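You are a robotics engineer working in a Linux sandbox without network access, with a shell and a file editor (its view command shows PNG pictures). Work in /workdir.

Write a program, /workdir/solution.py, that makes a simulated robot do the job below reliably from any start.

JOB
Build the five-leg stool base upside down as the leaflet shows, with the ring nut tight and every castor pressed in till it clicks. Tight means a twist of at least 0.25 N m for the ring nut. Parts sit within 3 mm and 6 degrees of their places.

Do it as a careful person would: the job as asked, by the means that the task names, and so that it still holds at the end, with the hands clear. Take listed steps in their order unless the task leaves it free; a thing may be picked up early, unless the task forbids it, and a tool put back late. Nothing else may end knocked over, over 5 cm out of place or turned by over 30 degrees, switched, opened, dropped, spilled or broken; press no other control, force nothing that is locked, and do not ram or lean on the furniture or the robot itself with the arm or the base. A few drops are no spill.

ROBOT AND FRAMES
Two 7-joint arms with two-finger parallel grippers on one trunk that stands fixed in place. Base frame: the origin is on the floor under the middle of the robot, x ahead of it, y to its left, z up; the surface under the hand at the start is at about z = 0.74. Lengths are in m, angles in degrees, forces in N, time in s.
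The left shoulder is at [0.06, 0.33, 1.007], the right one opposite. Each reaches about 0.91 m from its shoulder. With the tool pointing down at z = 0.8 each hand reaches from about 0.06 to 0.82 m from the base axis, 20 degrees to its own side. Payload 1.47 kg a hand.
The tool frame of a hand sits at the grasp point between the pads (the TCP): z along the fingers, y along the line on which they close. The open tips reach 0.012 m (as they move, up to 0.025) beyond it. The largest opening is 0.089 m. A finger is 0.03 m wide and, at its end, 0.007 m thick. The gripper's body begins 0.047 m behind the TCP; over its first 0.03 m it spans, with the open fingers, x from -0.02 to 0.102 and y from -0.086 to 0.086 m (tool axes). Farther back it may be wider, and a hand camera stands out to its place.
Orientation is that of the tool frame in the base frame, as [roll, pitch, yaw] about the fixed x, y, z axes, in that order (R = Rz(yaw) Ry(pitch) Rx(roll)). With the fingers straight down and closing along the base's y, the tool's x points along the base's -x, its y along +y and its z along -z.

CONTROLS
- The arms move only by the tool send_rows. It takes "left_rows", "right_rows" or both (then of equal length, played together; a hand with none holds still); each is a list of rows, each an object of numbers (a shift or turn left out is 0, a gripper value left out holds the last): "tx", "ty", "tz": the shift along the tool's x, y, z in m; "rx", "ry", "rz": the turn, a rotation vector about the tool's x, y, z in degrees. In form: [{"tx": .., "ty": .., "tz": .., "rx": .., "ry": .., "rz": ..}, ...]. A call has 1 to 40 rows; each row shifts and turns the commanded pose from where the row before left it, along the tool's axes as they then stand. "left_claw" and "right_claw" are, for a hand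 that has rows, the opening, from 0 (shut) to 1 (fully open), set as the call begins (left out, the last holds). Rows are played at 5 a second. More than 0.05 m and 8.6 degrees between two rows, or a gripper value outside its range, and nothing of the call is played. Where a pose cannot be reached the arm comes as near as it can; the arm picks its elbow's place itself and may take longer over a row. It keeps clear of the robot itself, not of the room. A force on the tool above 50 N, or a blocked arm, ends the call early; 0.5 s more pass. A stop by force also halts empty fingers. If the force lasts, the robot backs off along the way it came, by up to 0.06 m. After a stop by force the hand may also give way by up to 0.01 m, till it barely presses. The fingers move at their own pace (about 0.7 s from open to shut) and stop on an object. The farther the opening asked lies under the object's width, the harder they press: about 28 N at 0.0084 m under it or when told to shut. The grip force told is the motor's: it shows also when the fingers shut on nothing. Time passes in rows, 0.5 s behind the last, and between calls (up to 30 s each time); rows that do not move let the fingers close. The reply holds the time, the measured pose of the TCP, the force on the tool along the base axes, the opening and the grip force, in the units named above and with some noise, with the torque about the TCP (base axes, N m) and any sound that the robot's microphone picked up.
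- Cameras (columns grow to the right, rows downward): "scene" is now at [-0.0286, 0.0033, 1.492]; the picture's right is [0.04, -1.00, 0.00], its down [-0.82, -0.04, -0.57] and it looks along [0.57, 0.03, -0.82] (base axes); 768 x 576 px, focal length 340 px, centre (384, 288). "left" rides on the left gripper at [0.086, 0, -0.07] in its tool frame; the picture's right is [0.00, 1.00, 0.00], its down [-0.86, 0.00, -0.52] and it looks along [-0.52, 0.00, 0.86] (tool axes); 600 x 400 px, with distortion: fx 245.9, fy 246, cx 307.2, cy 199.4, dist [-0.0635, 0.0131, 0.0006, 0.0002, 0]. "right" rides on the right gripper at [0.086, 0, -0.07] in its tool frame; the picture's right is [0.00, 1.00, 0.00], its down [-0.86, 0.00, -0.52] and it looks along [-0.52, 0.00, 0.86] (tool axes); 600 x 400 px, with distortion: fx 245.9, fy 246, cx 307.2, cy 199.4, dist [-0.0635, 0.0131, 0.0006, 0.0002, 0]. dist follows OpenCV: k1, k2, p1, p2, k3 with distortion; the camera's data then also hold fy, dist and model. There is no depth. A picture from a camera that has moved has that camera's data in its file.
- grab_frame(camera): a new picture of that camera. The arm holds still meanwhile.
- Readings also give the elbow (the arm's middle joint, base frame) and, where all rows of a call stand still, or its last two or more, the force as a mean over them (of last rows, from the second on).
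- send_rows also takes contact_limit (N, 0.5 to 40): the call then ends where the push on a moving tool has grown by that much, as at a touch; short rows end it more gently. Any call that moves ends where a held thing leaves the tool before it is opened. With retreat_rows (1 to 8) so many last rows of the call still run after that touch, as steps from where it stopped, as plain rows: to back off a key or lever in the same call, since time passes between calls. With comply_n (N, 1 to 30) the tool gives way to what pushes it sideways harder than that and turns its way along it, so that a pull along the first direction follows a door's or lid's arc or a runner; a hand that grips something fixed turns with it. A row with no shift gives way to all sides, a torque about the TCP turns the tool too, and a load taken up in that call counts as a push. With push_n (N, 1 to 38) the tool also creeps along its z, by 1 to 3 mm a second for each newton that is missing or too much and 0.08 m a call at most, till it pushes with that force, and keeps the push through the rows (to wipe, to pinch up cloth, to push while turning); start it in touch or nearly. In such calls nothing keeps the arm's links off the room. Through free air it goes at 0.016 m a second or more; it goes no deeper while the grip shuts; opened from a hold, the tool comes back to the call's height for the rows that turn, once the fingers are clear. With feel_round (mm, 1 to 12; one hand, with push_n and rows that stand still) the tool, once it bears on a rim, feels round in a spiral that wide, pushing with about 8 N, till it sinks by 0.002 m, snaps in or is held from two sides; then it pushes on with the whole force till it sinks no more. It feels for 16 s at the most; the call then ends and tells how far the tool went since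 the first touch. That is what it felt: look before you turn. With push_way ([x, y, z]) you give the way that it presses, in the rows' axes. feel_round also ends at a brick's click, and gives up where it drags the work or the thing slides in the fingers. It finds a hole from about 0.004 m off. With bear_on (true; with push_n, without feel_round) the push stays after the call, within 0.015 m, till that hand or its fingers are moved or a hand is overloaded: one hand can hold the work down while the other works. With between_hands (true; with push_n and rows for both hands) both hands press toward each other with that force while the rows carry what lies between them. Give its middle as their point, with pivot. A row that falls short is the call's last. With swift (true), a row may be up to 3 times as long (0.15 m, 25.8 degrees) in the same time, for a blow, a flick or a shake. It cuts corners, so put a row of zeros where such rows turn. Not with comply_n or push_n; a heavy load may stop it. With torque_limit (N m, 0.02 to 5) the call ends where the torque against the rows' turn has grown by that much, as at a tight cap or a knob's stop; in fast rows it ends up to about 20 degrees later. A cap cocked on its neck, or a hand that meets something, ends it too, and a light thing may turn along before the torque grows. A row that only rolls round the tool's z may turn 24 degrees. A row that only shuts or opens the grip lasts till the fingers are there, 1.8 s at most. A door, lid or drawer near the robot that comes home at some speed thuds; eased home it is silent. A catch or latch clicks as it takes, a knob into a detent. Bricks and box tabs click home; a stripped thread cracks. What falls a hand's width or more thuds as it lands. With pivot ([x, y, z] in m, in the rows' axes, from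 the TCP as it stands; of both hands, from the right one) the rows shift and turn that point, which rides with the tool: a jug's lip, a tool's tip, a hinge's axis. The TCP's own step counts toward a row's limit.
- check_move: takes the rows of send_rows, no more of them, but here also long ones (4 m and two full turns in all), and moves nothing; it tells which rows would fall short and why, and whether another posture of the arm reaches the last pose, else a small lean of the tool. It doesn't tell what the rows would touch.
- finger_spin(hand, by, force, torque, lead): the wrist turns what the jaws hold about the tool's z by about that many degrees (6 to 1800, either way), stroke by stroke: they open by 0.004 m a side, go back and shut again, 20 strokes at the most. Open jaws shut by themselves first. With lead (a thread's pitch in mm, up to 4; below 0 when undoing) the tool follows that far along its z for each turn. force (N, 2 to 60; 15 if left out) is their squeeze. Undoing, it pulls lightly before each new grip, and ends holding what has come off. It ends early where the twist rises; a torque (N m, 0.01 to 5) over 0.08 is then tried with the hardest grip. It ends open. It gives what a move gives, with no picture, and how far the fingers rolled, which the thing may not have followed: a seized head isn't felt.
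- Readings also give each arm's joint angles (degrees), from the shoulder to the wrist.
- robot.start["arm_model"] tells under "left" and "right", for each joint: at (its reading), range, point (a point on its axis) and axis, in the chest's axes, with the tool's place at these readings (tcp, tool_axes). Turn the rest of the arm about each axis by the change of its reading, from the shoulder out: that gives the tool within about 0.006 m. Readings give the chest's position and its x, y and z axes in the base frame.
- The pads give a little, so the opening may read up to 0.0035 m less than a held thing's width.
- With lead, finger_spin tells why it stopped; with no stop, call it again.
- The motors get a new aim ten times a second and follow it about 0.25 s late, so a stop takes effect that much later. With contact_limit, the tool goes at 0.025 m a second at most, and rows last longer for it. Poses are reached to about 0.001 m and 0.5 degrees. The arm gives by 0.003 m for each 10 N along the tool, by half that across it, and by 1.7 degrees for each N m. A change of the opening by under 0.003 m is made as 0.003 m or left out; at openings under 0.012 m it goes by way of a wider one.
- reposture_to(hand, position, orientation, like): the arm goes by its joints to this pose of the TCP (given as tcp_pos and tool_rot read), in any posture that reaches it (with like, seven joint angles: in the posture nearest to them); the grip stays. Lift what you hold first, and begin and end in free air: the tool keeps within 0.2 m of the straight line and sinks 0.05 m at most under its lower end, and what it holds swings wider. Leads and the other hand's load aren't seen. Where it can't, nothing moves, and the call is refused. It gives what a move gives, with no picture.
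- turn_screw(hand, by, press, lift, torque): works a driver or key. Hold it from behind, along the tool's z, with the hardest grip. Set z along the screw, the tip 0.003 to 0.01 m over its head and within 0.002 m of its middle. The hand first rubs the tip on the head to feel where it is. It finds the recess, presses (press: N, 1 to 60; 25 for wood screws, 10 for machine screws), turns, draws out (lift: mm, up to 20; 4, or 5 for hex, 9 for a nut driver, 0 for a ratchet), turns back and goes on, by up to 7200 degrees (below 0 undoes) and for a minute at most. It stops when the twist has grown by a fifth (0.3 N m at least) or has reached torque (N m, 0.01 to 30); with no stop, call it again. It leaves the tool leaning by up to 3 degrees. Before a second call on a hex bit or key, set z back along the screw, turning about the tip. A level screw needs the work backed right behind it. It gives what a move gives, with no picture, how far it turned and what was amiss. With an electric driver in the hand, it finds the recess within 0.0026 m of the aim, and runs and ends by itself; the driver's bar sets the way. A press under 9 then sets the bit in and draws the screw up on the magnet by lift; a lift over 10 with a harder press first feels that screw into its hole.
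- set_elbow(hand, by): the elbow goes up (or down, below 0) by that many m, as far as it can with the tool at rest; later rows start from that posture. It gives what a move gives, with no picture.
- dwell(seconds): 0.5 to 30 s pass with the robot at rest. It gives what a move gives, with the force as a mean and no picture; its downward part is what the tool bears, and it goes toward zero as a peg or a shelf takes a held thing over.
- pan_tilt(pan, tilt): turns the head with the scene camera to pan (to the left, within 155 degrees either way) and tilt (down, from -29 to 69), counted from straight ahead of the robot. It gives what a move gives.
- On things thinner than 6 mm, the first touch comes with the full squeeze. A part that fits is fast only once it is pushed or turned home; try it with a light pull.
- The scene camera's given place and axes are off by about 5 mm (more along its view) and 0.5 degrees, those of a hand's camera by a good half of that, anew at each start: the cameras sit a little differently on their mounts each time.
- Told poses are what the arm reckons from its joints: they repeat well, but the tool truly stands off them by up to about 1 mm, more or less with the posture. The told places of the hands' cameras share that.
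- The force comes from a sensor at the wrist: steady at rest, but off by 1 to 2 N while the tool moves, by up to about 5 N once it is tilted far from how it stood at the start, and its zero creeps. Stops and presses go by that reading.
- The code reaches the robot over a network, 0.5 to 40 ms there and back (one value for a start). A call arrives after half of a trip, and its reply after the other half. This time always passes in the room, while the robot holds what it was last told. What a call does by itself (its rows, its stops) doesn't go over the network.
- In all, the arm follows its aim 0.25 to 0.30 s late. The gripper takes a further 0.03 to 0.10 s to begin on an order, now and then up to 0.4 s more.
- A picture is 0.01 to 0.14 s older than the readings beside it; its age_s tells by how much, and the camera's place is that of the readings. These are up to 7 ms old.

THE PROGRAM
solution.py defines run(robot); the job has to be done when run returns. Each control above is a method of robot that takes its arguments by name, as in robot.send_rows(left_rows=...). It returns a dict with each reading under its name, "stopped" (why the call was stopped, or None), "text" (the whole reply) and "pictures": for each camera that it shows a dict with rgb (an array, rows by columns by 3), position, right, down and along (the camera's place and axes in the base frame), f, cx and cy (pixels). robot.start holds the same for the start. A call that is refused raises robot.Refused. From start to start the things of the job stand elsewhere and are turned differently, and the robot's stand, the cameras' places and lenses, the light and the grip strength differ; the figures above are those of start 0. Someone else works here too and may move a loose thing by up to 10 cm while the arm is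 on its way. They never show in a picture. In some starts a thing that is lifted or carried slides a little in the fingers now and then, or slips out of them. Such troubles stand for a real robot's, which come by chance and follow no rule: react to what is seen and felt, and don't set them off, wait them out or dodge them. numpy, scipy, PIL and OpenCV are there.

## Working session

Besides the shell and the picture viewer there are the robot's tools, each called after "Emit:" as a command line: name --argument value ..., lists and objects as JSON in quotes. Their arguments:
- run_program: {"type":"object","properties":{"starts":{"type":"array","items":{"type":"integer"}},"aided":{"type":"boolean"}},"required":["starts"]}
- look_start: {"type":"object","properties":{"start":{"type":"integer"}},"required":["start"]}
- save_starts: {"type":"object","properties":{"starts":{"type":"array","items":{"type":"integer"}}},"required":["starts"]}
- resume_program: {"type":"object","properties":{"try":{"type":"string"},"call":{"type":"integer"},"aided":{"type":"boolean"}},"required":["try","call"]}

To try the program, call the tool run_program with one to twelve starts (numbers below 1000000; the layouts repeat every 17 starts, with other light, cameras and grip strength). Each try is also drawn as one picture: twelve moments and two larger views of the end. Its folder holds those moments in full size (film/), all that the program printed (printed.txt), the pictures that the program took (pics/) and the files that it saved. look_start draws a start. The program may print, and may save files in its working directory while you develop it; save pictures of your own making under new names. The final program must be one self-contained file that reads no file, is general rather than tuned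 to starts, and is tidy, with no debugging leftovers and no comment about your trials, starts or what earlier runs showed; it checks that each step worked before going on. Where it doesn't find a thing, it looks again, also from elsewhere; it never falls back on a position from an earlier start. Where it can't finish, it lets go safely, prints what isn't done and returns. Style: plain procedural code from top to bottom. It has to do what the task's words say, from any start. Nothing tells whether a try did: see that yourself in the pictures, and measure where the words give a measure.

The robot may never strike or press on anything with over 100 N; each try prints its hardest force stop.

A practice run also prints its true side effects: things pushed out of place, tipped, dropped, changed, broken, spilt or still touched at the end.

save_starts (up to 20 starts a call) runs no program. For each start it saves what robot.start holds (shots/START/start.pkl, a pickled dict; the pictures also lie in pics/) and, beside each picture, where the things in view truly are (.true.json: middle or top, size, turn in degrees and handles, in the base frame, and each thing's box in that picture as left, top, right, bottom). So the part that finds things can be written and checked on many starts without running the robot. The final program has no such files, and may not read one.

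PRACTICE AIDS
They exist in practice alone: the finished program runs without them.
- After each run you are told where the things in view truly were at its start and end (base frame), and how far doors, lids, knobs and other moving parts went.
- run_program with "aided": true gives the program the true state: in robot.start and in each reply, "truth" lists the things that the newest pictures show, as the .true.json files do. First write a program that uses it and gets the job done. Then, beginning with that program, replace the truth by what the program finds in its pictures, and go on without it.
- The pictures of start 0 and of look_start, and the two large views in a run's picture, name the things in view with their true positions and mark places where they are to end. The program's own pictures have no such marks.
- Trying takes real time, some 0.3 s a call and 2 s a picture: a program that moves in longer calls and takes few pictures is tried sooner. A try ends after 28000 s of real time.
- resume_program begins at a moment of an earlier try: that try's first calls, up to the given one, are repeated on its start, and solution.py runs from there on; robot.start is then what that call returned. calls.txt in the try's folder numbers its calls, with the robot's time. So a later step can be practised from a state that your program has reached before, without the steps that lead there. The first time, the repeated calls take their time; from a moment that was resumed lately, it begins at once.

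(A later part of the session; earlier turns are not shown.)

```bash
cd /workdir; cat src/e_*.py src/f_*.py
```

```text
# ---------------------------------------------------------------- pictures

def tip_reach(width):
    """How far the fingertips stand beyond the TCP at this opening."""
    return np.sqrt(0.055 ** 2 - (0.0355 - (FULL_OPENING - width) / 2) ** 2) - 0.030


def hand_boxes(width):
    """Boxes (middles and half sizes, tool frame) that cover the fingers, the body and the camera."""
    half, tip = width / 2, tip_reach(width)
    spans = []
    for side in (1, -1):
        for x, inner, outer, back, front in ((0.015, half, half + 0.007, tip - 0.022, tip),
                                             (0.015, half, half + 0.012, tip - 0.047, tip - 0.022),
                                             (0.016, half, half + 0.04, tip - 0.075, tip - 0.047),
                                             (0.018, 0.02, 0.055 + half / 2, -0.1, tip - 0.075)):
            spans.append([(-x, x), sorted((side * inner, side * outer)), (back, front)])
    spans.append([(-0.022, 0.022), (-0.03, 0.03), (-0.09, -0.047)])
    spans.append([(-0.04, 0.04), (-0.05, 0.05), (-0.17, -0.077)])
    spans.append([(0.062, 0.104), (-0.02, 0.02), (-0.11, -0.047)])
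    spans = np.array(spans)
    return spans.mean(2), (spans[..., 1] - spans[..., 0]) / 2


def camera_of(view):
    """The camera's true pose: the told one, put right by what was learnt of its mount."""
    return view["told"] @ ROBOT["mount"][view["camera"]]


def make_view(camera, picture):
    axes = np.array([picture["right"], picture["down"], picture["along"]]).T
    told = pose(Rotation.from_matrix(axes).as_matrix(), picture["position"])
    smooth = cv2.GaussianBlur(picture["rgb"].astype(np.float32), (0, 0), 0.7)
    slopes = [np.rint(cv2.Sobel(smooth, cv2.CV_32F, dx, 1 - dx, scale=2)).astype(np.int16) for dx in (1, 0)]
    return {
        "camera": camera, "told": told, "rgb": picture["rgb"], "slopes": slopes,
        "grain": float(np.median(np.abs(slopes[0]))) / 16 + 0.25,
        "focus": np.array([picture["f"], picture.get("fy", picture["f"])]),
        "centre": np.array([picture["cx"], picture["cy"]]) + PIXEL_SHIFT,
        "lens": picture.get("dist", np.zeros(5)),
        "hands": {hand: (tool(hand), opening(hand), joints(hand)) for hand in HANDS},
    }


PIXEL_SHIFT = np.array([-0.5, 0.55])


def pixels(view, points):
    """Where points, given in the camera's frame, show in its picture."""
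    depth = np.maximum(points[..., 2], 1e-3)
    x, y = np.clip(points[..., 0] / depth, -2, 2), np.clip(points[..., 1] / depth, -2, 2)
    k1, k2, p1, p2, k3 = view["lens"]
    r2 = x * x + y * y
    gain = 1 + r2 * (k1 + r2 * (k2 + r2 * k3))
    bent = np.stack([x * gain + 2 * p1 * x * y + p2 * (r2 + 2 * x * x),
                     y * gain + p1 * (r2 + 2 * y * y) + 2 * p2 * x * y], -1)
    return bent * view["focus"] + view["centre"]


def in_picture(view, spots, margin=3):
    rows, columns = view["rgb"].shape[:2]
    return ((spots > margin) & (spots < np.array([columns, rows]) - 1 - margin)).all(-1)


def sample(image, spots):
    """The image's values at a two-dimensional array of pixel places."""
    return cv2.remap(image, spots.astype(np.float32), None, cv2.INTER_LINEAR, borderMode=cv2.BORDER_REPLICATE)


def behind_hands(view, points, margin=0.0015):
    """Which points (base frame) are hidden from the camera by a hand or an arm."""
    eye = camera_of(view)[:3, 3]
    hidden = np.zeros(len(points), bool)
    for hand, (frame, width, posture) in view["hands"].items():
        middles, halves = hand_boxes(width)
        if hand == view["camera"]:
            middles, halves = middles[:-1], halves[:-1]
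        else:
            centres, radii = arm_balls(hand, posture[None])
            rays = points - eye
            share = np.clip((centres[0] - eye) @ rays.T / (rays * rays).sum(1), 0, 1)
            hidden |= (length(eye + share[..., None] * rays - centres[0][:, None]) < radii[:, None] + 0.01).any(0)
        start = apply(inverse(frame), eye[None])
        rays = apply(inverse(frame), points) - start + 1e-9
        ends = [(middles[:, None] + side * (halves[:, None] + margin) - start) / rays for side in (1, -1)]
        enter, leave = np.minimum(*ends).max(2), np.maximum(*ends).min(2)
        hidden |= ((enter < leave) & (enter < 1) & (leave > 0)).any(0)
    return hidden


RAY_STEPS = np.concatenate([np.arange(0.001, 0.012, 0.0012), np.geomspace(0.013, 0.16, 26)])[:, None, None]


def behind_parts(eye, points, parts):
    """Which points (base frame) are hidden from eye by these parts."""
    hidden = np.zeros(len(points), bool)
    if len(points):
        trail = points + RAY_STEPS * unit(eye - points)
        low, high = trail.min((0, 1)), trail.max((0, 1))
        for part in parts:
            model = MODELS[part["kind"]]
            skin = apply(part["pose"], model["skin"][:80])
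            if (skin.max(0) > low - 0.01).all() and (skin.min(0) < high + 0.01).all():
                hidden |= (distance_to(model, apply(inverse(part["pose"]), trail)) < 0).any(0)
    return hidden


def seen_edges(view, kind, seen_at, others):
    """The visible edge points (part's frame) of a part that stands at seen_at in the camera's frame."""
    camera = camera_of(view)
    model, frame = MODELS[kind], camera @ seen_at
    points, tangents, outward = outline(model, inverse(seen_at)[:3, 3])
    local = apply(seen_at, points)
    keep = in_picture(view, pixels(view, local)) & (local[:, 2] > 0.03)
    keep &= np.abs(np.sum(unit(local) * (tangents @ seen_at[:3, :3].T), 1)) < 0.94
    keep &= distance_to(model, points) < 1.2 * model["cell"]
    lifted = apply(frame, points + 0.9 * model["cell"] * outward)
    keep[keep] = ~behind_hands(view, apply(frame, points[keep]))
    keep[keep] = ~behind_parts(camera[:3, 3], lifted[keep], [{"kind": kind, "pose": frame}, *others])
    return points[keep], tangents[keep]


def find_edges(view, spots, normals, reach):
    """Along each normal: where the picture has edges (pixels from the spot) and how clear they are."""
    step = 0.5 if reach < 6 else 1.0
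    offsets = np.arange(-reach - step, reach + 1.5 * step, step)
    sideways = normals[:, ::-1] * [1, -1]
    trail = spots[:, None] + offsets[:, None] * normals[:, None]
    dx, dy = (sum(sample(slope, trail + aside * sideways[:, None]) for aside in (-1.3, 0, 1.3)) / 48
              for slope in view["slopes"])
    across = length(dx * normals[:, None, None, 0] + dy * normals[:, None, None, 1]) / np.sqrt(3)
    along = length(dx * sideways[:, None, None, 0] + dy * sideways[:, None, None, 1]) / np.sqrt(3)
    before, here, after = across[:, :-2], across[:, 1:-1], across[:, 2:]
    peak = (here > before) & (here >= after)
    places = offsets[1:-1] + step * 0.5 * (after - before) / np.maximum(2 * here - before - after, 1e-6) * peak
    clear = np.maximum(0, here - 1.2 * along[:, 1:-1] - 1.3 * view["grain"])
    return places, peak * clear / (clear + 2.5)


def align(sightings, place, spread, reaches, values=None):
    """Fit models' edges to pictures.

    A sighting is (view, kind, parts that may hide it); place(values) gives, for each sighting, the
    part's pose in the camera's frame; spread is how far each value is expected to be from zero.
    Returns the values and, for each sighting, how many edge points are borne out and how many should show.
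    """
    values = np.zeros(len(spread)) if values is None else values
    for reach in reaches:
        poses = place(values)
        trials = np.array([place(values + 1e-5 * change) for change in np.eye(len(values))])
        rates, places, clear, owners = [], [], [], []
        for k, (view, kind, others) in enumerate(sightings):
            points, tangents = seen_edges(view, kind, poses[k], others)
            if len(points) == 0:
                continue
            spots = pixels(view, apply(poses[k], points))
            normals = unit(pixels(view, apply(poses[k], points + 1e-4 * tangents)) - spots)[:, ::-1] * [1, -1]
            rates.append(((pixels(view, apply(trials[:, k], points)) - spots) * normals).sum(2).T / 1e-5)
            found = find_edges(view, spots, normals, reach)
            places.append(found[0])
            clear.append(found[1])
            owners += [k] * len(points)
        if not rates:
            return values, np.zeros(len(sightings)), np.zeros(len(sightings))
        rates, places, clear = np.vstack(rates) * spread, np.vstack(places), np.vstack(clear)
        change = np.zeros(len(values))
        for blur in np.geomspace(reach / 2, max(0.6, reach / 8), 10):
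            pull = clear * np.exp(-0.5 * ((places - (rates @ change)[:, None]) / blur) ** 2)
            total = pull.sum(1)
            weight = total / (total + 0.2)
            goal = (pull * places).sum(1) / (total + 1e-9)
            weighted = rates.T * weight / 2.0
            change = np.linalg.solve(weighted @ rates + np.eye(len(values)), weighted @ goal - values / spread)
        values = values + change * spread
    return values, np.bincount(owners, weight, len(sightings)), np.bincount(owners, None, len(sightings))


def in_si(spread):
    """Shifts in mm and turns in degrees, as metres and radians."""
    return np.array(spread) * ([0.001] * 3 + [np.pi / 180] * 3)


def refit(part, views, spread, reaches=(8, 4, 2.5), others=(), axes=None, riders=()):
    """A part's pose fitted to pictures, with the share of its edge points that they bear out.

    The spread is in mm and degrees, along axes or else the base's. Riders are parts that move along,
    each with the play that it has in its own frame; they are fitted too.
    """
    group, middle = [part] + [rider for rider, _ in riders], pose(axes, middle_of(part))
    cameras = np.array([inverse(camera_of(view)) for view in views]).reshape(-1, 1, 4, 4)
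    members = inverse(middle) @ np.array([member["pose"] for member in group])

    def poses_at(values):
        plays = nudge(np.vstack([np.zeros(6), values[6:].reshape(-1, 6)]))
        return middle @ nudge(values[:6]) @ members @ plays

    sightings = [(view, member["kind"], without([*group, *others], member)) for view in views for member in group]
    spreads = in_si([spread] + [play for _, play in riders]).ravel()
    values, *counts = align(sightings, lambda values: (cameras @ poses_at(values)).reshape(-1, 4, 4), spreads, reaches)
    borne, due = np.reshape(counts, (2, -1, len(group))).sum(1)
    fits = [{"kind": member["kind"], "pose": frame, "share": good / max(count, 25)}
            for member, frame, good, count in zip(group, poses_at(values), borne, due)]
    return {**fits[0], "share": borne.sum() / max(due.sum(), 25), "due": due.sum(), "riders": fits[1:]}


def calibrate(views, parts, single_fits=()):
    """Learn how each camera sits on its mount, from pictures of level parts.

    Where the first part was fitted to each of the last views alone, these fits give the first guess.
    """
    cameras = list(ROBOT["mount"])
    which = [cameras.index(view["camera"]) for view in views]
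    backs = np.array([inverse(view["told"]) for view in views])
    poses = np.array([part["pose"] for part in parts])
    spread = in_si([(3, 3, 3, 0.35, 0.35, 0.35)] * len(cameras)
                   + [(4, 4, 0.1 if part["kind"] == "hub" else 1, 0.02, 0.02, 2) for part in parts]).ravel()

    def place(values):
        moves = nudge(values.reshape(-1, 6))
        return ((inverse(moves[which]) @ backs)[:, None] @ (poses @ moves[len(cameras):])).reshape(-1, 4, 4)

    def misses(values):
        points, result = MODELS[parts[0]["kind"]]["skin"][:12], [values / spread]
        for view, seen_at, fit in zip(views[::-1], place(values)[::len(parts)][::-1], single_fits[::-1]):
            fitted = inverse(camera_of(view)) @ fit["pose"]
            result.append(np.ravel(pixels(view, apply(seen_at, points)) - pixels(view, apply(fitted, points))))
        return np.concatenate(result)

    known = [[*mount[:3, 3], *Rotation.from_matrix(mount[:3, :3]).as_rotvec()] for mount in ROBOT["mount"].values()]
    values = np.append(known, np.zeros(6 * len(parts)))
    if single_fits:
        values = optimize.least_squares(misses, values, x_scale=spread, loss="soft_l1").x
    sightings = [(view, part["kind"], without(ROOM["parts"], part)) for view in views for part in parts]
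    moves = nudge(align(sightings, place, spread, (6, 4, 2.5, 2.5), values)[0].reshape(-1, 6))
    ROBOT["mount"] = dict(zip(cameras, moves))
    for part, slide in zip(parts, moves[len(cameras):]):
        part["pose"] = part["pose"] @ slide
# ---------------------------------------------------------------- finding things

PAINTS = ("black", "tyre", "white", "orange", "brass", "wood", "edge")
VOXEL = 0.004

# The ways in which each kind of thing may lie, and the turns about the upright to try for each.
LIES = {
    "leaflet": [(turn(Y, 30), range(-24, 25, 3))],
    "tray": [(np.eye(4), range(-30, 31, 3))],
    "board": [(np.eye(4), range(-45, 46, 3))],
    "hub": [(np.eye(4), range(0, 72, 6))],
    "plate": [(np.eye(4), [0])],
    "nut": [(np.eye(4), [0]), (turn(Y, 90), range(0, 180, 15))],
    "leg": [(turn(X, roll), range(first, first + 180, 5)) for roll in (0, 90, -90, 180) for first in (0, 180)],
    "castor": [(lie, range(0, 360, 15)) for lie in
               [turn(Y, pitch) for pitch in (3, -127, -96, 70, 120, 170)] + [turn(X, 90), turn(X, -90)]],
    "insert": [(np.eye(4), [0]), (turn(Y, 180), [0])]
              + [(turn(Y, 81.5), range(first, first + 180, 20)) for first in (0, 180)],
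}

# What a fit needs to count: its share of edges and its tint; and how many guesses are tried at one place.
PROOF = {"tray": (0.15, 0.3, 2), "board": (0.15, 0.3, 2), "hub": (0.25, 0, 2), "plate": (0.2, 0.6, 2),
         "nut": (0.25, 0.6, 2), "leg": (0.3, 0.4, 6), "castor": (0.3, 0.5, 1), "insert": (0.3, 0.25, 4)}
WAYS = unit(np.random.default_rng(0).normal(size=(400, 3)))
RACK_HOLES = np.array([[0.084 * k - 0.182, -0.088, 0.015] for k in range(5)])


def ramp(values, zero, one):
    return np.clip((values - zero) / (one - zero), 0, 1)


def grid_of(xs, ys, z):
    return np.stack(np.broadcast_arrays(xs[:, None], ys[None], z), -1).astype(np.float32)


def robot_mask(view):
    """Where the picture shows a hand or an arm."""
    mask = np.zeros(view["rgb"].shape[:2], np.uint8)
    back = inverse(camera_of(view))
    corners = np.array([[x, y, z] for x in (-1, 1) for y in (-1, 1) for z in (-1, 1)])
    for hand, (frame, width, posture) in view["hands"].items():
        middles, halves = hand_boxes(width)
        shapes = list(apply(back @ frame, middles[:, None] + (halves[:, None] + 0.002) * corners))
        if hand == view["camera"]:
            shapes = shapes[:-2]
        else:
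            centres, radii = arm_balls(hand, posture[None])
            balls = apply(back, centres[0])[:, None] + radii[:, None, None] * corners
            shapes += [np.vstack(pair) for pair in zip(balls, balls[1:])]
        for shape in shapes:
            if shape[:, 2].min() > 0.005:
                cv2.fillConvexPoly(mask, cv2.convexHull(pixels(view, shape).astype(np.int32)), 1)
< truncated lines 290-298 >
... return spots, free * (camera_of(view)[2, 3] - points[..., 2]) ** 2 / length(local) ** 3


def even_colours(view, mask):
    """The picture's colours as shares of the bare table's."""
    rgb = cv2.GaussianBlur(view["rgb"].astype(np.float32), (0, 0), 0.8) + 3
    table = grid_of(ROOM["front"] + np.arange(0.02, 0.6, 0.008), np.arange(ROOM["wall"], 0.62, 0.008), ROOM["table"])
    spots, weight = shown(view, table, mask)
    colours = sample(rgb, spots)[weight > 0] if weight.any() else rgb.reshape(-1, 3)
    level = np.percentile(colours[:, 0], 60)
    grey = colours[(colours[:, 2] > 0.8 * colours[:, 0]) & (colours[:, 0] > 0.6 * level)]
    rgb /= level * (np.median(grey / grey[:, :1], 0) if len(grey) > 20 else 1)
    around = cv2.medianBlur((np.clip(rgb[::4, ::4, 0], 0.8, 1.3) * 150).astype(np.uint8), 21) / np.float32(150)
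    return rgb / cv2.resize(around, rgb.shape[1::-1])[..., None]


def paint_maps(view):
    """For each paint, how well each pixel fits it (0 to 255), and the robot's mask."""
    if "paints" not in view:
        mask = robot_mask(view)
        red, green, blue = np.moveaxis(even_colours(view, mask), -1, 0)
        greenness, blueness = green / red, blue / red
        slope = length(np.hypot(*np.float32(view["slopes"]))) / 28 / (view["rgb"].mean(2) + 20)
        maps = [ramp(red, 0.68, 0.48) * ramp(blueness, 0.6, 0.75),
                ramp(red, 0.25, 0.45) * ramp(red, 0.98, 0.82) * ramp(blueness, 0.8, 0.92),
                ramp(blue, 1.02, 1.22),
                ramp(greenness, 0.72, 0.6),
                ramp(blueness, 0.56, 0.46) * ramp(greenness, 0.6, 0.7),
                ramp(blueness, 0.86, 0.76) * ramp(greenness, 0.62, 0.72),
                cv2.GaussianBlur(cv2.dilate(ramp(slope, 0.015, 0.05), np.ones((2, 2))), (0, 0), 1.0)]
        view["paints"] = (255 * np.stack(maps, -1)).astype(np.uint8), mask
    return view["paints"]


def paint_volume(views, low, high):
    """For each paint and voxel over a patch of the table, the share of the views that show the paint there."""
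    xs, ys = (np.arange(a, b, VOXEL) for a, b in zip(low, high))
    layers = []
    for z in ROOM["table"] + np.arange(0, 0.112, VOXEL):
        total, weights = 0, 0.2
        for view in views:
            maps, mask = paint_maps(view)
            spots, weight = shown(view, grid_of(xs, ys, z), mask)
            total, weights = total + sample(maps, spots) * weight[..., None], weights + weight
        layers.append((total / weights[..., None]).astype(np.uint8))
    return {"paints": np.ascontiguousarray(np.moveaxis(layers, -1, 0)), "low": np.array(low), "views": views}


def resting(kind, lie, height):
    """The pose of a thing that lies so, with its middle over the origin and its lowest point at height."""
    model = MODELS[kind]
    x, y, _ = apply(lie, model["middle"][None])[0]
    return shift(-x, -y, height - apply(lie, model["skin"])[:, 2].min()) @ lie


def marks_of(kind, frame):
    """Groups of points by which a thing is known from above: each with its places, paints and weight."""
    model, body = MODELS[kind], [{"kind": kind, "pose": frame}]
    skin, edges = apply(frame, model["skin"]), apply(frame, model["edges"])
    top = ROOM["table"] + 0.105
    faces = np.flatnonzero((model["normals"] @ frame[2, :3] > 0.45) & (skin[:, 2] < top) & (model["paints"] != "steel"))
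    faces = faces[:200][~behind_parts(frame[:3, 3] + 9 * Z, skin[faces[:200]] + 0.003 * Z, body)][:100]
    paints = np.array([PAINTS.index(paint if paint in PAINTS else "edge") for paint in model["paints"][faces]])
    lifted = apply(frame, model["edges"] + model["cell"] * model["outward"])
    edges = edges[~behind_parts(frame[:3, 3] + 9 * Z, lifted, body) & (edges[:, 2] < top)]
    edges = edges[::len(edges) // 100 + 1]

    rim = cv2.convexHull(skin[skin[:, 2] < top, :2].astype(np.float32))[:, 0]
    steps = np.concatenate([[0], np.cumsum(length(np.roll(rim, -1, 0) - rim))])
    along = np.linspace(0, steps[-1], 40, endpoint=False)
    rim = np.stack([np.interp(along, steps[:-1], values, period=steps[-1]) for values in rim.T], 1)
    rim += 0.009 * unit(np.roll(rim, -1, 0) - np.roll(rim, 1, 0))[:, ::-1] * [1, -1]
    nearest = length(rim[:, None] - skin[faces, :2]).argmin(1)
    return [(skin[faces], paints, 0.1 if kind == "hub" else 0.7),
            (edges, np.full(len(edges), PAINTS.index("edge")), 0.9 if kind == "hub" else 0.5),
            (np.column_stack([rim, skin[faces[nearest], 2]]), paints[nearest], -0.5)]


def guesses(volume, kind):
    """Poses at which the volume's paints look like this kind of thing, with their scores, the best first."""
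    rows, columns = volume["paints"].shape[2:]
    margin, found = 75, []
    padded = np.pad(volume["paints"], ((0, 0), (0, 0), (margin, margin), (margin, margin)))
    for lie, headings in LIES[kind]:
        best, which, frames = np.zeros((rows, columns), np.float32), np.zeros((rows, columns), int), []
        for height in [0.0] if kind in ("leaflet", "hub", *BOARDS) else [0.002, 0.019 if kind == "plate" else 0.014]:
            frame = resting(kind, lie, ROOM["table"] + height)
            marks = marks_of(kind, frame)
            for heading in headings:
                score = np.zeros((rows, columns), np.float32)
                for points, paints, weight in marks:
                    cells = np.rint((apply(turn(Z, heading), points) - ROOM["table"] * Z) / VOXEL).astype(int)
                    total = np.zeros((rows, columns), np.uint16)
                    for (i, j, k), paint in zip(cells + [margin, margin, 0], paints):
                        total += padded[paint, max(k, 0), i:i + rows, j:j + columns]
                    score += total * np.float32(weight / 255 / len(points))
                which[score > best] = len(frames)
                best = np.maximum(best, score)
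                frames.append(turn(Z, heading) @ frame)
        for cell in np.argwhere((best == ndimage.maximum_filter(best, 5)) & (best > 0.15)):
            found.append((float(best[tuple(cell)]), shift(*(volume["low"] + VOXEL * cell)) @ frames[which[tuple(cell)]]))
    return sorted(found, key=lambda guess: -guess[0])


def best_views(views, point, count):
    weights = np.array([shown(view, point[None, None], paint_maps(view)[1])[1].item() for view in views])
    return [views[k] for k in np.argsort(-weights)[:count] if weights[k] > 0]


def overlap(part, things):
    """The share of a part's surface that lies inside the room's walls or in the place of another part."""
    skin = apply(part["pose"], MODELS[part["kind"]]["skin"][:300])
    rivals = [thing for thing in things if thing["kind"] not in BOARDS or part["kind"] in BOARDS]
    return np.mean((gap_to(rivals, skin, 0.002) < 0.001) | (room_gap(skin) < -0.006))


def tint(part, views, things):
    """How well the pictures' colours suit a part at its pose, from 0 to 1."""
    model, total, count = MODELS[part["kind"]], 0.0, 1e-6
    known = np.flatnonzero(np.isin(model["paints"], PAINTS))[:500]
    points, normals = apply(part["pose"], model["skin"][known]), model["normals"][known] @ part["pose"][:3, :3].T
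    paints = np.array([PAINTS.index(paint) for paint in model["paints"][known]], int)
    for view in views:
        eye = camera_of(view)[:3, 3]
        spots = pixels(view, apply(inverse(camera_of(view)), points))
        seen = in_picture(view, spots) & (np.sum(normals * unit(eye - points), 1) > 0.4) & (normals[:, 2] > 0.3)
        seen[seen] = ~behind_hands(view, points[seen])
        seen[seen] = ~behind_parts(eye, (points + 0.001 * normals)[seen], [part, *things])
        if seen.any():
            total += sample(paint_maps(view)[0], spots[None, seen])[0, np.arange(seen.sum()), paints[seen]].sum() / 255
            count += seen.sum()
    return total / count if len(known) else 1.0


def facing(kind):
    """For each of the ways to look at a model, how much of each surface point shows."""
    model = MODELS[kind]
    if "facing" not in model:
        points, normals, body = model["skin"][:300], model["normals"][:300], [{"kind": kind, "pose": np.eye(4)}]
        model["facing"] = np.array([np.maximum(0, normals @ way - 0.15)
                                    * ~behind_parts(way, points + 0.001 * normals, body) for way in WAYS], np.float32)
    return model["facing"]


def castor_likeness(frames, shaded, count):
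    """How well the light and dark of a castor at each pose matches the pictures."""
    model, total, area = MODELS["castor"], 0, 1
    base, gain = np.where(model["paints"][:count] == "black", [[0.26], [0.09]], [[0.55], [0.3]])
    want = np.log(base + gain * np.maximum(0, frames[:, 2, :3] @ model["normals"][:count].T)).astype(np.float32)
    for view, image in shaded:
        seen = (inverse(camera_of(view)) @ frames).astype(np.float32)
        way = -np.einsum("nij,ni->nj", seen[:, :3, :3], apply(seen, model["middle"][None])[:, 0])
        spots = pixels(view, apply(seen, model["skin"][:count].astype(np.float32)))
        shade, grey, free = np.moveaxis(sample(image, spots), -1, 0)
        weight = facing("castor")[(way @ WAYS.T).argmax(1), :count] * free * in_picture(view, spots)
        size = weight.sum(1) + 1e-3
        weight /= size[:, None]
        a, b = (values - (weight * values).sum(1, keepdims=True) for values in (shade, want))
        pattern = (weight * a * b).sum(1) / np.sqrt(((weight * a * a).sum(1) + 0.01) * ((weight * b * b).sum(1) + 0.01))
        level = (weight * grey * np.exp(-0.5 * ((shade - want) / 0.3) ** 2)).sum(1)
        total, area = total + (pattern + level) / 2 * size, area + size
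    return total / area


def jiggled(frames, distance, degrees, dice):
    """Castor poses shaken about their middles; every fourth is also spun about one of its axes."""
    spins = dice.normal(size=(len(frames), 3)) * degrees
    count = len(spins[1::4])
    spins[1::4] += np.eye(3)[dice.integers(0, 3, count)] * dice.uniform(-180, 180, (count, 1))
    moves = np.tile(np.eye(4), (len(frames), 1, 1))
    moves[:, :3, :3] = Rotation.from_rotvec(spins, degrees=True).as_matrix()
    moves[:, :3, 3] = dice.normal(size=(len(frames), 3)) * distance
    middle = shift(*MODELS["castor"]["middle"])
    return frames @ middle @ moves @ inverse(middle)


def castor_poses(frame, views):
    """Up to three different poses near this one at which the pictures' shades look like a castor."""
    shaded, dice = [], np.random.default_rng(0)
    for view in views:
        mask = paint_maps(view)[1]
        red, green, blue = np.moveaxis(even_colours(view, mask), -1, 0)
        shaded.append((view, np.stack([np.log(green), ramp(blue / red, 0.72, 0.86), 1 - mask], -1).astype(np.float32)))
    frames = np.vstack([[frame] * 50, jiggled(np.array([frame] * 3000), 0.006, 150, dice)])
    scores = castor_likeness(frames, shaded, 100)
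    for keep, tries, step in ((300, 8, 5), (200, 8, 4), (100, 12, 3), (50, 16, 2.5), (25, 16, 2), (12, 24, 1.5)):
        best = frames[np.argsort(-scores)[:keep]]
        frames = jiggled(np.repeat(best, tries, 0), step / 1000, 2.6 * step, dice)
        frames[::tries] = best
        scores = castor_likeness(frames, shaded, 100 if keep > 50 else 300).reshape(keep, tries)
        frames, scores = frames[tries * np.arange(keep) + scores.argmax(1)], scores.max(1)
    chosen = []
    for k in np.argsort(-scores):
        if scores[k] > 0.42 and all(turn_between(frames[k], earlier) > 12 for earlier in chosen):
            chosen.append(frames[k])
    return chosen[:3]


def rolled(frame, degrees):
    """A castor's pose turned about its axle."""
    return frame @ WHEEL @ turn(Y, degrees) @ inverse(WHEEL)


def castor_fit(guess, views, things):
    """A castor's wheels are fitted first, then its stem: in a hole of the rack, or where it shows."""
    def best_of(frames, spread, reaches):
        fits = [refit({"kind": "castor", "pose": frame}, views, spread, reaches, things) for frame in frames]
        return max(fits, key=lambda fit: fit["share"], default={**guess, "share": 0})

    fit = best_of(castor_poses(guess["pose"], views), (3, 3, 3, 5, 5, 5), (6, 4, 2.5))
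    if fit["share"] < 0.25:
        return fit
    frames = np.array([rolled(fit["pose"], degrees) for degrees in range(-70, 71)])
    for tray in parts_of("tray"):
        misses = length(frames[:, None, :3, 3] - apply(tray["pose"], RACK_HOLES)).min(1)
        if misses.min() < 0.008:
            return {**fit, "pose": frames[misses.argmin()], "firm": True}
    return best_of([best_of(frames[::10], (1, 1, 1, 3, 3, 3), (3, 2.5))["pose"]], (2, 2, 2, 3, 3, 3), (3, 2.5, 2.5))


def level_fit(guess, views, things):
    """A free fit, replaced by one that stands level if the pictures suit that as well."""
    kind = guess["kind"]
    if kind in (*BOARDS, "hub"):
        return {**refit(guess, views, (8, 8, 0.1, 0.05, 0.05, 3), (10, 6, 4, 3, 2.5), things), "firm": True}
    fit = refit(guess, views, (4, 4, 5, 8, 8, 8), (10, 6, 4, 3, 2.5), things)
    if fit["share"] > 0.25 and angle_between(fit["pose"][:3, 2], Z) < 25:
        level = shift(*middle_of(fit)) @ turn(Z, heading_of(fit["pose"][:3, 0])) @ shift(*-MODELS[kind]["middle"])
        for frame, rise in ((grounded(kind, level), 0.1), (level, 2)):
            trial = refit({"kind": kind, "pose": frame}, views, (3, 3, rise, 0.05, 0.05, 2), (5, 3, 2.5), things)
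            if trial["share"] > 0.88 * fit["share"]:
                return {**trial, "firm": True}
    return fit


def find(volume, kind, count, things):
    """Up to count things of a kind, apart from these things, that the volume's pictures bear out."""
    fits, tried = [], np.zeros((0, 3))
    least_share, least_tint, per_place = PROOF[kind]
    for _, frame in guesses(volume, kind):
        guess = {"kind": kind, "pose": frame}
        middle, sure = middle_of(guess), [fit for fit in fits if fit["share"] > least_share + 0.12]
        if len(tried) == per_place * (count + 3) + 10 or (len(sure) >= count and len(tried) > count + 1):
            break
        if middle[0] < ROOM["front"] - 0.015 or np.sum(length(tried - middle) < 0.03) >= per_place:
            continue
        below = middle - np.arange(0, 0.08, 0.01)[:, None] * Z
        if overlap(guess, things + sure) > 0.3 or gap_to(without(things + sure, *parts_of(*BOARDS)), below).min() < 0:
            continue
        tried = np.vstack([tried, middle])
        views = best_views(volume["views"], middle, 5)
        fit = (castor_fit if kind == "castor" else level_fit)(guess, views, things)
        fit["tint"] = tint(fit, views, things)
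        if fit["share"] > least_share and fit["tint"] > least_tint and overlap(fit, things + sure) < 0.12:
            fits.append(fit)
    found = []
    for fit in sorted(fits, key=lambda fit: -fit["share"] - 0.4 * fit["tint"]):
        if len(found) < count and overlap(fit, things + found) < 0.12:
            found.append({"firm": False, "state": "loose", "base": None, "shunned": [], **fit})
    return found
```

```bash
cd /workdir; sed -n 48,64p src/f_finding.py; cat src/g_*.py src/h_*.py
```

```text
            balls = apply(back, centres[0])[:, None] + radii[:, None, None] * corners
            shapes += [np.vstack(pair) for pair in zip(balls, balls[1:])]
        for shape in shapes:
            if shape[:, 2].min() > 0.005:
                cv2.fillConvexPoly(mask, cv2.convexHull(pixels(view, shape).astype(np.int32)), 1)
    return mask


def shown(view, points, mask):
    """Where points (base frame) lie in the picture, and how much that view counts for them."""
    local = apply(inverse(camera_of(view)).astype(np.float32), points)
    spots = pixels(view, local)
    free = in_picture(view, spots) & (local[..., 2] > 0.05) & (sample(mask, spots) == 0)
    return spots, free * (camera_of(view)[2, 3] - points[..., 2]) ** 2 / length(local) ** 3


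def even_colours(view, mask):
# ---------------------------------------------------------------- moving

CAMERA_ON_TOOL = shift(0.0863, 0, -0.0707) @ turn(Y, -31.14) @ turn(Z, 90)


def hand_points(width):
    """Points on the outside of a hand at this opening (tool frame)."""
    points = []
    for middle, half in zip(*hand_boxes(width)):
        spacing = 0.009 if middle[2] > -0.04 else 0.02
        axes = [np.linspace(-1, 1, int(2 * size / spacing) + 2) for size in half]
        grid = np.stack(np.meshgrid(*axes), -1).reshape(-1, 3)
        points.append(middle + half * grid[np.abs(grid).max(1) == 1])
    return np.vstack(points)


def clearance(frames, points, things):
    """For each pose, how near these points of it come to the room, the arms' feet or things."""
    result = [np.zeros(0)]
    for first in range(0, len(frames), 200):
        placed = apply(frames[first:first + 200], points)
        feet = [length((placed - shoulder(hand))[..., :2]) - 0.07 for hand in HANDS]
        result.append(np.minimum.reduce([room_gap(placed), gap_to(things, placed, 0.022), *feet]).min(1))
    return np.concatenate(result)


def rows_between(start, end, step):
    """Rows that carry the tool from one pose to another along a straight line."""
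    way = inverse(start) @ end
    spin = Rotation.from_matrix(way[:3, :3]).as_rotvec()
    count = min(36, int(max(length(way[:3, 3]) / step, np.degrees(length(spin)) / 8)) + 1)
    rows = []
    for k in range(count):
        move = Rotation.from_rotvec(-spin * k / count).apply(way[:3, 3])
        values = np.concatenate([move, np.degrees(spin)]) / count
        rows.append(dict(zip(("tx", "ty", "tz", "rx", "ry", "rz"), values.tolist())))
    return rows


def play(hand, rows, width=None, **options):
    """Play rows; returns why they were stopped, or None."""
    if width is not None:
        options[hand + "_claw"] = float(np.clip(width / FULL_OPENING, 0, 1))
    return command("send_rows", **{hand + "_rows": rows}, **options)["stopped"]


def glide(hand, target, step=0.025, **options):
    return play(hand, rows_between(tool(hand), target, step) + [{}], **options)


def set_opening(hand, width):
    play(hand, [{}] * 3, width)


def way_is_clear(hand, start, end, points, things):
    """Whether the arm and these points of the hand stay clear between two postures."""
    postures = np.linspace(start, end, int(np.abs(end - start).max() / 0.05) + 6)
    gap = arm_gap(hand, postures, joints(other(hand)))
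    if gap.min() < min(0.024, gap[0], gap[-1]) - 0.004:
        return False
    tools = forward(hand, postures)[0]
    gone = np.cumsum(length(np.diff(tools[:, :3, 3], axis=0, prepend=tools[:1, :3, 3])))
    gap = clearance(tools, points, things)
    need = np.minimum(gap[0] + 0.1 * gone, gap[-1] + 0.1 * (gone[-1] - gone)) - 0.003
    return (gap > np.minimum(need, 0.018)).all()


def rest_pose(hand):
    if hand == "left":
        return downward((0.42, 0.54, 1.08), 15)
    return downward((0.46, ROOM["wall"] + 0.2, 1.12), 0)


def detours(hand, target):
    """Tool poses to go by: over the way's two ends, drawn in toward the resting place, and that place."""
    rest, frames = rest_pose(hand), [rest_pose(hand), downward((0.45, shoulder(hand)[1] / 2, 1.05), 0)]
    for end in (tool(hand), target):
        inward = (rest[:3, 3] - end[:3, 3]) * [1, 1, 0]
        frames += [shift(*(share * inward + rise * Z)) @ end
                   for share, rise in ((0, 0.05), (0.1, 0.1), (0.3, 0.17), (0.7, max(0, 1.05 - end[2, 3])))]
        frames.append(downward(end[:3, 3] + 0.3 * inward + 0.15 * Z, heading_of(end[:3, 3] - shoulder(hand))))
    return np.array(frames)


def travel(hand, target, then=None):
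    """Bring the tool to a pose through free air, in an easy posture; False where there is no way."""
    here, beside, load = joints(hand), joints(other(hand)), ROBOT["held"].get(hand)
    points, things = hand_points(opening(hand)), without(ROOM["parts"], load)
    if load:
        points = np.vstack([points, apply(load["in_hand"], MODELS[load["kind"]]["skin"][:250])])
    goal, cost = postures_for(hand, target[None], beside, here, None if then is None else then[None])
    if np.isinf(cost[0]):
        return False
    frames = detours(hand, target)
    postures, cost = postures_for(hand, frames, beside, (here + goal[0]) / 2)
    usable = np.isfinite(cost) & (clearance(frames, points, things) > 0.02)
    stops = [(target, goal[0]), (None, here), *zip(frames[usable], postures[usable])]
    routes, reached = [(0.0, 0.0, [1])], set()
    while routes:
        _, spent, route = heapq.heappop(routes)
        posture = stops[route[-1]][1]
        if route[-1] in reached or (route[1:] and not way_is_clear(hand, stops[route[-2]][1], posture, points, things)):
            continue
        if route[-1] == 0:
            return all(swing(hand, *stops[k]) for k in route[1:])
        reached.add(route[-1])
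        for k, (_, onward) in enumerate(stops):
            total = spent + 0.6 + length(onward - posture)
            heapq.heappush(routes, (total + length(goal[0] - onward) + 0.6 * (k > 0), total, route + [k]))
    return False


def swing(hand, target, posture):
    """Go by the joints; a way that the robot turns down is split in two."""
    stops = [(target, posture)]
    while stops:
        frame, like = stops[-1]
        angles = Rotation.from_matrix(frame[:3, :3]).as_euler("xyz", degrees=True)
        try:
            reply = command("reposture_to", hand=hand, position=frame[:3, 3].tolist(),
                            orientation=angles.tolist(), like=np.degrees(like).tolist())
        except ROBOT["link"].Refused:
            if np.abs(like - joints(hand)).max() < 0.3:
                return False
            halfway = (like + joints(hand)) / 2
            stops.append((forward(hand, halfway[None])[0][0], halfway))
            continue
        require(not reply["stopped"], f"the {hand} arm was stopped on its way")
        stops.pop()
    return True


def go(hand, target, then=None):
    require(travel(hand, target, then), f"there is no free way for the {hand} arm")


def park(hand):
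    if length(tool(hand)[:3, 3] - rest_pose(hand)[:3, 3]) > 0.02:
        go(hand, rest_pose(hand))
    ROBOT["rest"][hand] = joints(hand)


# ---------------------------------------------------------------- looking

def look(camera):
    """A new picture, taken once the arm has come to rest."""
    if camera in HANDS:
        play(camera, [{}])
    return make_view(camera, command("grab_frame", camera=camera)["pictures"][camera])


def look_around(hand, point, distance, count):
    """Up to count pictures of a point from different sides."""
    park(other(hand))
    views, outward = [], heading_of(point - shoulder(hand))
    for side, pitch in ((-80, 5), (0, 31), (80, 5), (140, 15), (-140, 15), (-45, 30), (45, 30), (0, 55), (0, 5)):
        frame = downward((0, 0, 0), outward + side, pitch)
        frame = shift(*(point - apply(frame @ CAMERA_ON_TOOL, distance * Z[None])[0])) @ frame
        if len(views) < count and travel(hand, frame):
            views.append(look(hand))
    return views


def look_everywhere():
    """Pictures of the whole table, from both hands and the head."""
    near, far, wall = max(0.43, ROOM["front"] + 0.14), min(0.68, ROOM["front"] + 0.38), ROOM["wall"]
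    rounds = {"left": [(near + 0.02, 0.45, 0, 0), (far + 0.02, 0.47, 0, 31), (far, 0.42, -90, 0),
                       (near, 0.42, -90, 0), (near + 0.06, 0.2, -30, 20)],
              "right": [(near + 0.02, wall + 0.24, 0, 0), (near, wall + 0.19, -90, 20), (far, wall + 0.19, -90, 20),
                        (far + 0.02, wall + 0.22, 0, 31), (far, wall + 0.27, 90, 0), (near, wall + 0.28, 90, 0),
                        (near + 0.08, -0.04, 30, 20)]}
    views = []
    for hand in HANDS:
        park(other(hand))
        for x, y, heading, pitch in rounds[hand]:
            if travel(hand, downward((x, y, ROOM["table"] + 0.26), heading, pitch)):
                views.append(look(hand))
    park("right")
    return views + [look("scene")]


def whole_table(views):
    return paint_volume(views, (ROOM["front"] - 0.1, ROOM["wall"] - 0.04), (ROOM["front"] + 0.7, 0.8))


def nearer_hand(point):
    return min(HANDS, key=lambda hand: length(point - shoulder(hand)))


def hunt(part):
    """Find a part that is not where it was: first around that place, then on the whole table."""
    point, things = np.append(middle_of(part)[:2], ROOM["table"] + 0.02), things_but(part, *riders_of(part))
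    for hand in HANDS:
        if hand not in ROBOT["held"]:
            set_opening(hand, FULL_OPENING)
    views = look_around(nearer_hand(point), point, 0.3, 3)
    found = find(paint_volume(views, point[:2] - 0.2, point[:2] + 0.2), part["kind"], 1, things) if views else []
    found = found or find(whole_table(views + look_everywhere()), part["kind"], 1, things)
    require(found, f"a {part['kind']} is not to be found")
    move(part, found[0]["pose"])
    part.update(firm=found[0]["firm"], state="loose", shunned=[])
# ---------------------------------------------------------------- choosing grasps

ROUND = range(0, 360, 15)
STOP_COST = 3.0


def pinch(frame, width, depth, cost, use="fit", aside=0.0, spare=0.012):
    """A grasp whose pads close on the origin of frame, with the tips depth beyond it.

    Its use is to fit the part, only to carry it, or to pass it to the other hand.
    """
    return {"pose": frame @ shift(aside, 0, depth - tip_reach(width)), "width": width, "open": width + spare,
            "cost": cost, "use": use}


def leg_grasps():
    grasps = []
    for x in (0.072, 0.1, 0.13, 0.16):
        width, top, cost = 0.0385 - 0.06 * x, 0.0488 - 0.121 * x, ((x - 0.085) / 0.06) ** 2
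        for heading in (180, 0):
            for pitch in (-15, 0, 15, 30, 45):
                frame = downward((x, 0, top - (0.012 if x < 0.11 else 0.008)), heading, pitch)
                fits = x < 0.08 and 0 <= pitch <= 30
                grasps.append(pinch(frame, width, 0.011, cost + 0.6 * (heading == 0), "fit" if fits else "carry"))
                for roll in (-28, -15, 15, 28) if x < 0.14 and pitch in (0, 15, 30) else ():
                    frame = shift(x, 0, top - 0.009) @ turn(X, roll) @ downward((0, 0, 0), heading, pitch)
                    grasps.append(pinch(frame, width, 0.011, cost + 1 + abs(roll) / 15, "carry", spare=0.024))
    for side in (1, -1):
        frame = shift(0.155, 0.006 * side, 0.015) @ turn(X, -90 * side) @ downward((0, 0, 0), 0)
        grasps.append(pinch(frame, 0.031, 0.011, 1, "pass", spare=0.016))
    return grasps


def insert_grasps():
    grasps = [pinch(downward((0, 0, 0.0283), heading, pitch), 0.0232, 0.007, abs(pitch) / 60)
              for heading in ROUND for pitch in (-15, 0, 15, 30)]
    return grasps + [pinch(downward((0, 0, 0.0283), heading, pitch), 0.0232, 0.005, 1.5, "carry", aside)
                     for heading in ROUND[::2] for pitch in (-50, -35, 45, 60, 80) for aside in (-0.007, 0.007)]


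def castor_grasps():
    grasps = []
    for heading in (180, 0):
        for pitch in range(-135, 136, 15):
            use, cost = "fit" if abs(pitch) <= 30 else "carry", min(1, abs(pitch) / 60)
            grasps.append(pinch(downward((0.014, 0, 0.059), heading, pitch), 0.048, 0.012, cost + (heading == 0), use))
            if abs(pitch) <= 105:
                grasps.append(pinch(downward((0.0175, 0, 0.059), heading + 90, pitch), 0.0545, 0.012, cost + 1.5, use))
    return grasps


GRASPS = {
    "hub": [pinch(downward((0, 0, 0.064), heading, pitch), 0.0385, 0.011, pitch / 60)
            for heading in ROUND for pitch in (0, 15, 30)],
    "leg": leg_grasps(),
    "plate": [pinch(downward((0, 0, 0.012), heading, pitch), 0.052, 0.0058 - pitch / 4000, pitch / 20)
              for heading in ROUND for pitch in (0, 10, 20)],
    "nut": [pinch(downward((0, 0, 0.01), heading, pitch), 0.055, 0.0062 - pitch / 4000, pitch / 20)
            for heading in ROUND for pitch in (0, 10, 20, 35)],
    "insert": insert_grasps(),
    "castor": castor_grasps(),
}


def effort(tools, width, things, hands=HANDS):
    """How hard it is for each hand, open to width, to come to each tool pose."""
    _, first, back = np.unique(tools.reshape(-1, 16).round(4) + 0.0, axis=0, return_index=True, return_inverse=True)
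    tools, points = tools.reshape(-1, 4, 4)[first], hand_points(width)
    lean = angle_between(tools[:, :3, 2], -Z)
    cost = np.where(lean < 76, (lean / 45) ** 2, np.inf)
    for backed, need in ((0.0, 0.0005), (0.025, 0.003), (0.05, 0.005), (0.075, 0.008)):
        live = np.isfinite(cost)
        gap = clearance(tools[live] @ shift(z=-backed), points, things)
        cost[live] += np.where(gap > need, (np.maximum(0, need + 0.005 - gap) / 0.005) ** 2, np.inf)
    live, result = np.isfinite(cost), np.array([cost] * len(hands))
    for costs, hand in zip(result, hands):
        costs[live] += postures_for(hand, tools[live], ROBOT["rest"][other(hand)], then=shift(z=0.07) @ tools[live])[1]
    return result[:, back.ravel()]


def efforts(frames, grasps, things):
    """The effort for each hand of holding a part at each of these poses with each grasp."""
    result = np.zeros((len(HANDS), len(frames), len(grasps)))
    widths, poses = (np.array([grasp[key] for grasp in grasps]) for key in ("open", "pose"))
    for width in np.unique(widths):
        tools = np.array(frames)[:, None] @ poses[widths == width]
        result[:, :, widths == width] = effort(tools, width, things).reshape(len(HANDS), len(frames), -1)
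    return result + [grasp["cost"] for grasp in grasps]


def pick_efforts(part):
    """The effort of each grasp on a part where it is, for each hand; grasps that failed there count more."""
    grasps = GRASPS[part["kind"]]
    cost = efforts([part["pose"]], grasps, things_but(part))[:, 0]
    for hand, failed in part["shunned"]:
        tools = part["pose"] @ np.array([grasp["pose"] for grasp in grasps])
        near = (length(tools[:, :3, 3] - failed[:3, 3]) < 0.015) & (np.abs(tools - failed).max((1, 2)) < 0.5)
        cost[HANDS.index(hand), near] += 2
    if holder_of(part):
        cost[HANDS.index(holder_of(part))] = np.inf
        cost[:, ~used_to(grasps, "fit")] = np.inf
    return cost


def used_to(grasps, use):
    return np.array([grasp["use"] == use for grasp in grasps])


def holder_of(part):
    return next((hand for hand, held in ROBOT["held"].items() if held is part), None)


# ---------------------------------------------------------------- choosing places

LEG_SEATS = [turn(Z, 72 * k) @ shift(0.035) for k in range(5)]
SOCKET = shift(0.2024)
INSERT_SEAT, CASTOR_SEAT = SOCKET @ shift(z=0.0155), SOCKET @ shift(z=0.0237)


def place_at(seat, base=None, cost=0.0, giver=None):
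    """A pose for a part, on another part or in the room; with a giver it is held there for the other hand."""
    return {"seat": seat, "base": base, "cost": cost, "giver": giver}


def pose_of(place):
    return place["seat"] if place["base"] is None else place["base"]["pose"] @ place["seat"]


def table_places(kind, things):
    """Places on the table or a board where a part can lie clear of these things."""
    solids, skin = without(things, *parts_of(*BOARDS)), MODELS[kind]["skin"][:150]
    lies = [turn(Y, -129), turn(X, 90), turn(X, -90)] if kind == "castor" else [np.eye(4)]
    lies = np.array([turn(Z, yaw) @ resting(kind, lie, ROOM["table"]) for lie in lies for yaw in ROUND[::2]])
    spots = grid_of(ROOM["front"] + np.arange(0.07, 0.42, 0.02), np.arange(-0.3, 0.58, 0.02), ROOM["table"] + 0.02)
    spots = spots.reshape(-1, 3)
    score = gap_to(solids, spots, 0.09) - 0.1 * length(spots[:, :2] - [0.45, 0.0])
    places, used = [], 0
    while used < (3 if kind == "castor" else 6) and np.isfinite(score.max()):
        spot = spots[score.argmax()]
        frames = grounded(kind, shift(*spot[:2]) @ lies)
        body = apply(frames, skin)
        wider = body + 0.012 * unit((body - spot) * [1, 1, 0])
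        good = (np.ptp(floor_under(np.hstack([body, wider])), axis=1) == 0) & (wider[..., 0].min(1) > ROOM["front"])
        good &= (gap_to(solids, body).min(1) > 0.015) & (room_gap(body + 0.05 * Z).min(1) > 0.04)
        places += [place_at(frame) for frame in frames[good]]
        used += good.any()
        score[length(spots - spot) < (0.11 if good.any() else 0.03)] = -np.inf
    return places


def stopovers(part):
    """Places where a part can wait to be taken anew: the table, a free socket, or the other hand."""
    places = table_places(part["kind"], things_but(part))
    if part["kind"] == "castor":
        for leg in parts_of("leg", state="built"):
            if [rider["kind"] for rider in riders_of(leg)] == ["insert"]:
                places += [place_at(CASTOR_SEAT @ shift(z=0.004) @ turn(Z, swivel), leg) for swivel in ROUND[::2]]
    if part["kind"] == "leg" and abs(part["pose"][2, 2]) < 0.7:
        for yaw in (-25, 0, 25, 155, 180, 205):
            for roll in (-45, 45):
                frame = shift(0.47, 0, ROOM["table"] + 0.16) @ turn(Z, yaw) @ turn(X, roll) @ shift(-0.11)
                places.append(place_at(frame, giver="right" if frame[1, 2] > 0 else "left"))
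    return places


def plan(part, goals):
    """The first carry of the easiest way to a goal: hand, grasp, and stopovers with their costs from there on."""
    grasps, things = GRASPS[part["kind"]], things_but(part)
    fitting, own = used_to(grasps, "fit"), [grasp["cost"] for grasp in grasps]
    usable = fitting | (goals[0]["base"] is None)
    picks, ends = pick_efforts(part), np.full((len(HANDS), len(grasps)), np.inf)
    costs = efforts([pose_of(goal) for goal in goals], [grasps[k] for k in np.flatnonzero(usable)], things)
    ends[:, usable] = (costs + np.array([[goal["cost"]] for goal in goals])).min(1)
    onward = ends = ends - own
    stops = stopovers(part) if (picks + ends).min() > STOP_COST + 1.5 and np.isfinite(picks).any() else []
    if stops:
        takes = efforts([pose_of(stop) for stop in stops], grasps, things)
        gives = takes - own
        for k, stop in enumerate(stops):
            if stop["giver"]:
                side = HANDS.index(stop["giver"])
                gives[1 - side, k] = gives[side, k, ~used_to(grasps, "pass")] = np.inf
                takes[side, k] = takes[1 - side, k, ~fitting] = np.inf
        for _ in range(3):
            values = (takes + onward[:, None]).min((0, 2)) + STOP_COST
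            onward = np.minimum(ends, (gives + values[:, None]).min(1))
        stops = [{**stop, "cost": value} for stop, value in zip(stops, values) if np.isfinite(value)]
    total = picks + onward
    if np.isinf(total.min()):
        return None
    side, best = np.unravel_index(total.argmin(), total.shape)
    return HANDS[side], grasps[best], stops


def easiest(hand, places):
    """The place, if any, to which the hand gets the part most easily as it now holds it."""
    part = ROBOT["held"][hand]
    places = [place for place in places if place["giver"] in (None, hand)]
    if not places:
        return None
    tools = np.array([pose_of(place) for place in places]) @ inverse(part["in_hand"])
    cost = effort(tools, part["grasp"]["open"], things_but(), [hand])[0] + [place["cost"] for place in places]
    return places[cost.argmin()] if np.isfinite(cost.min()) else None
```

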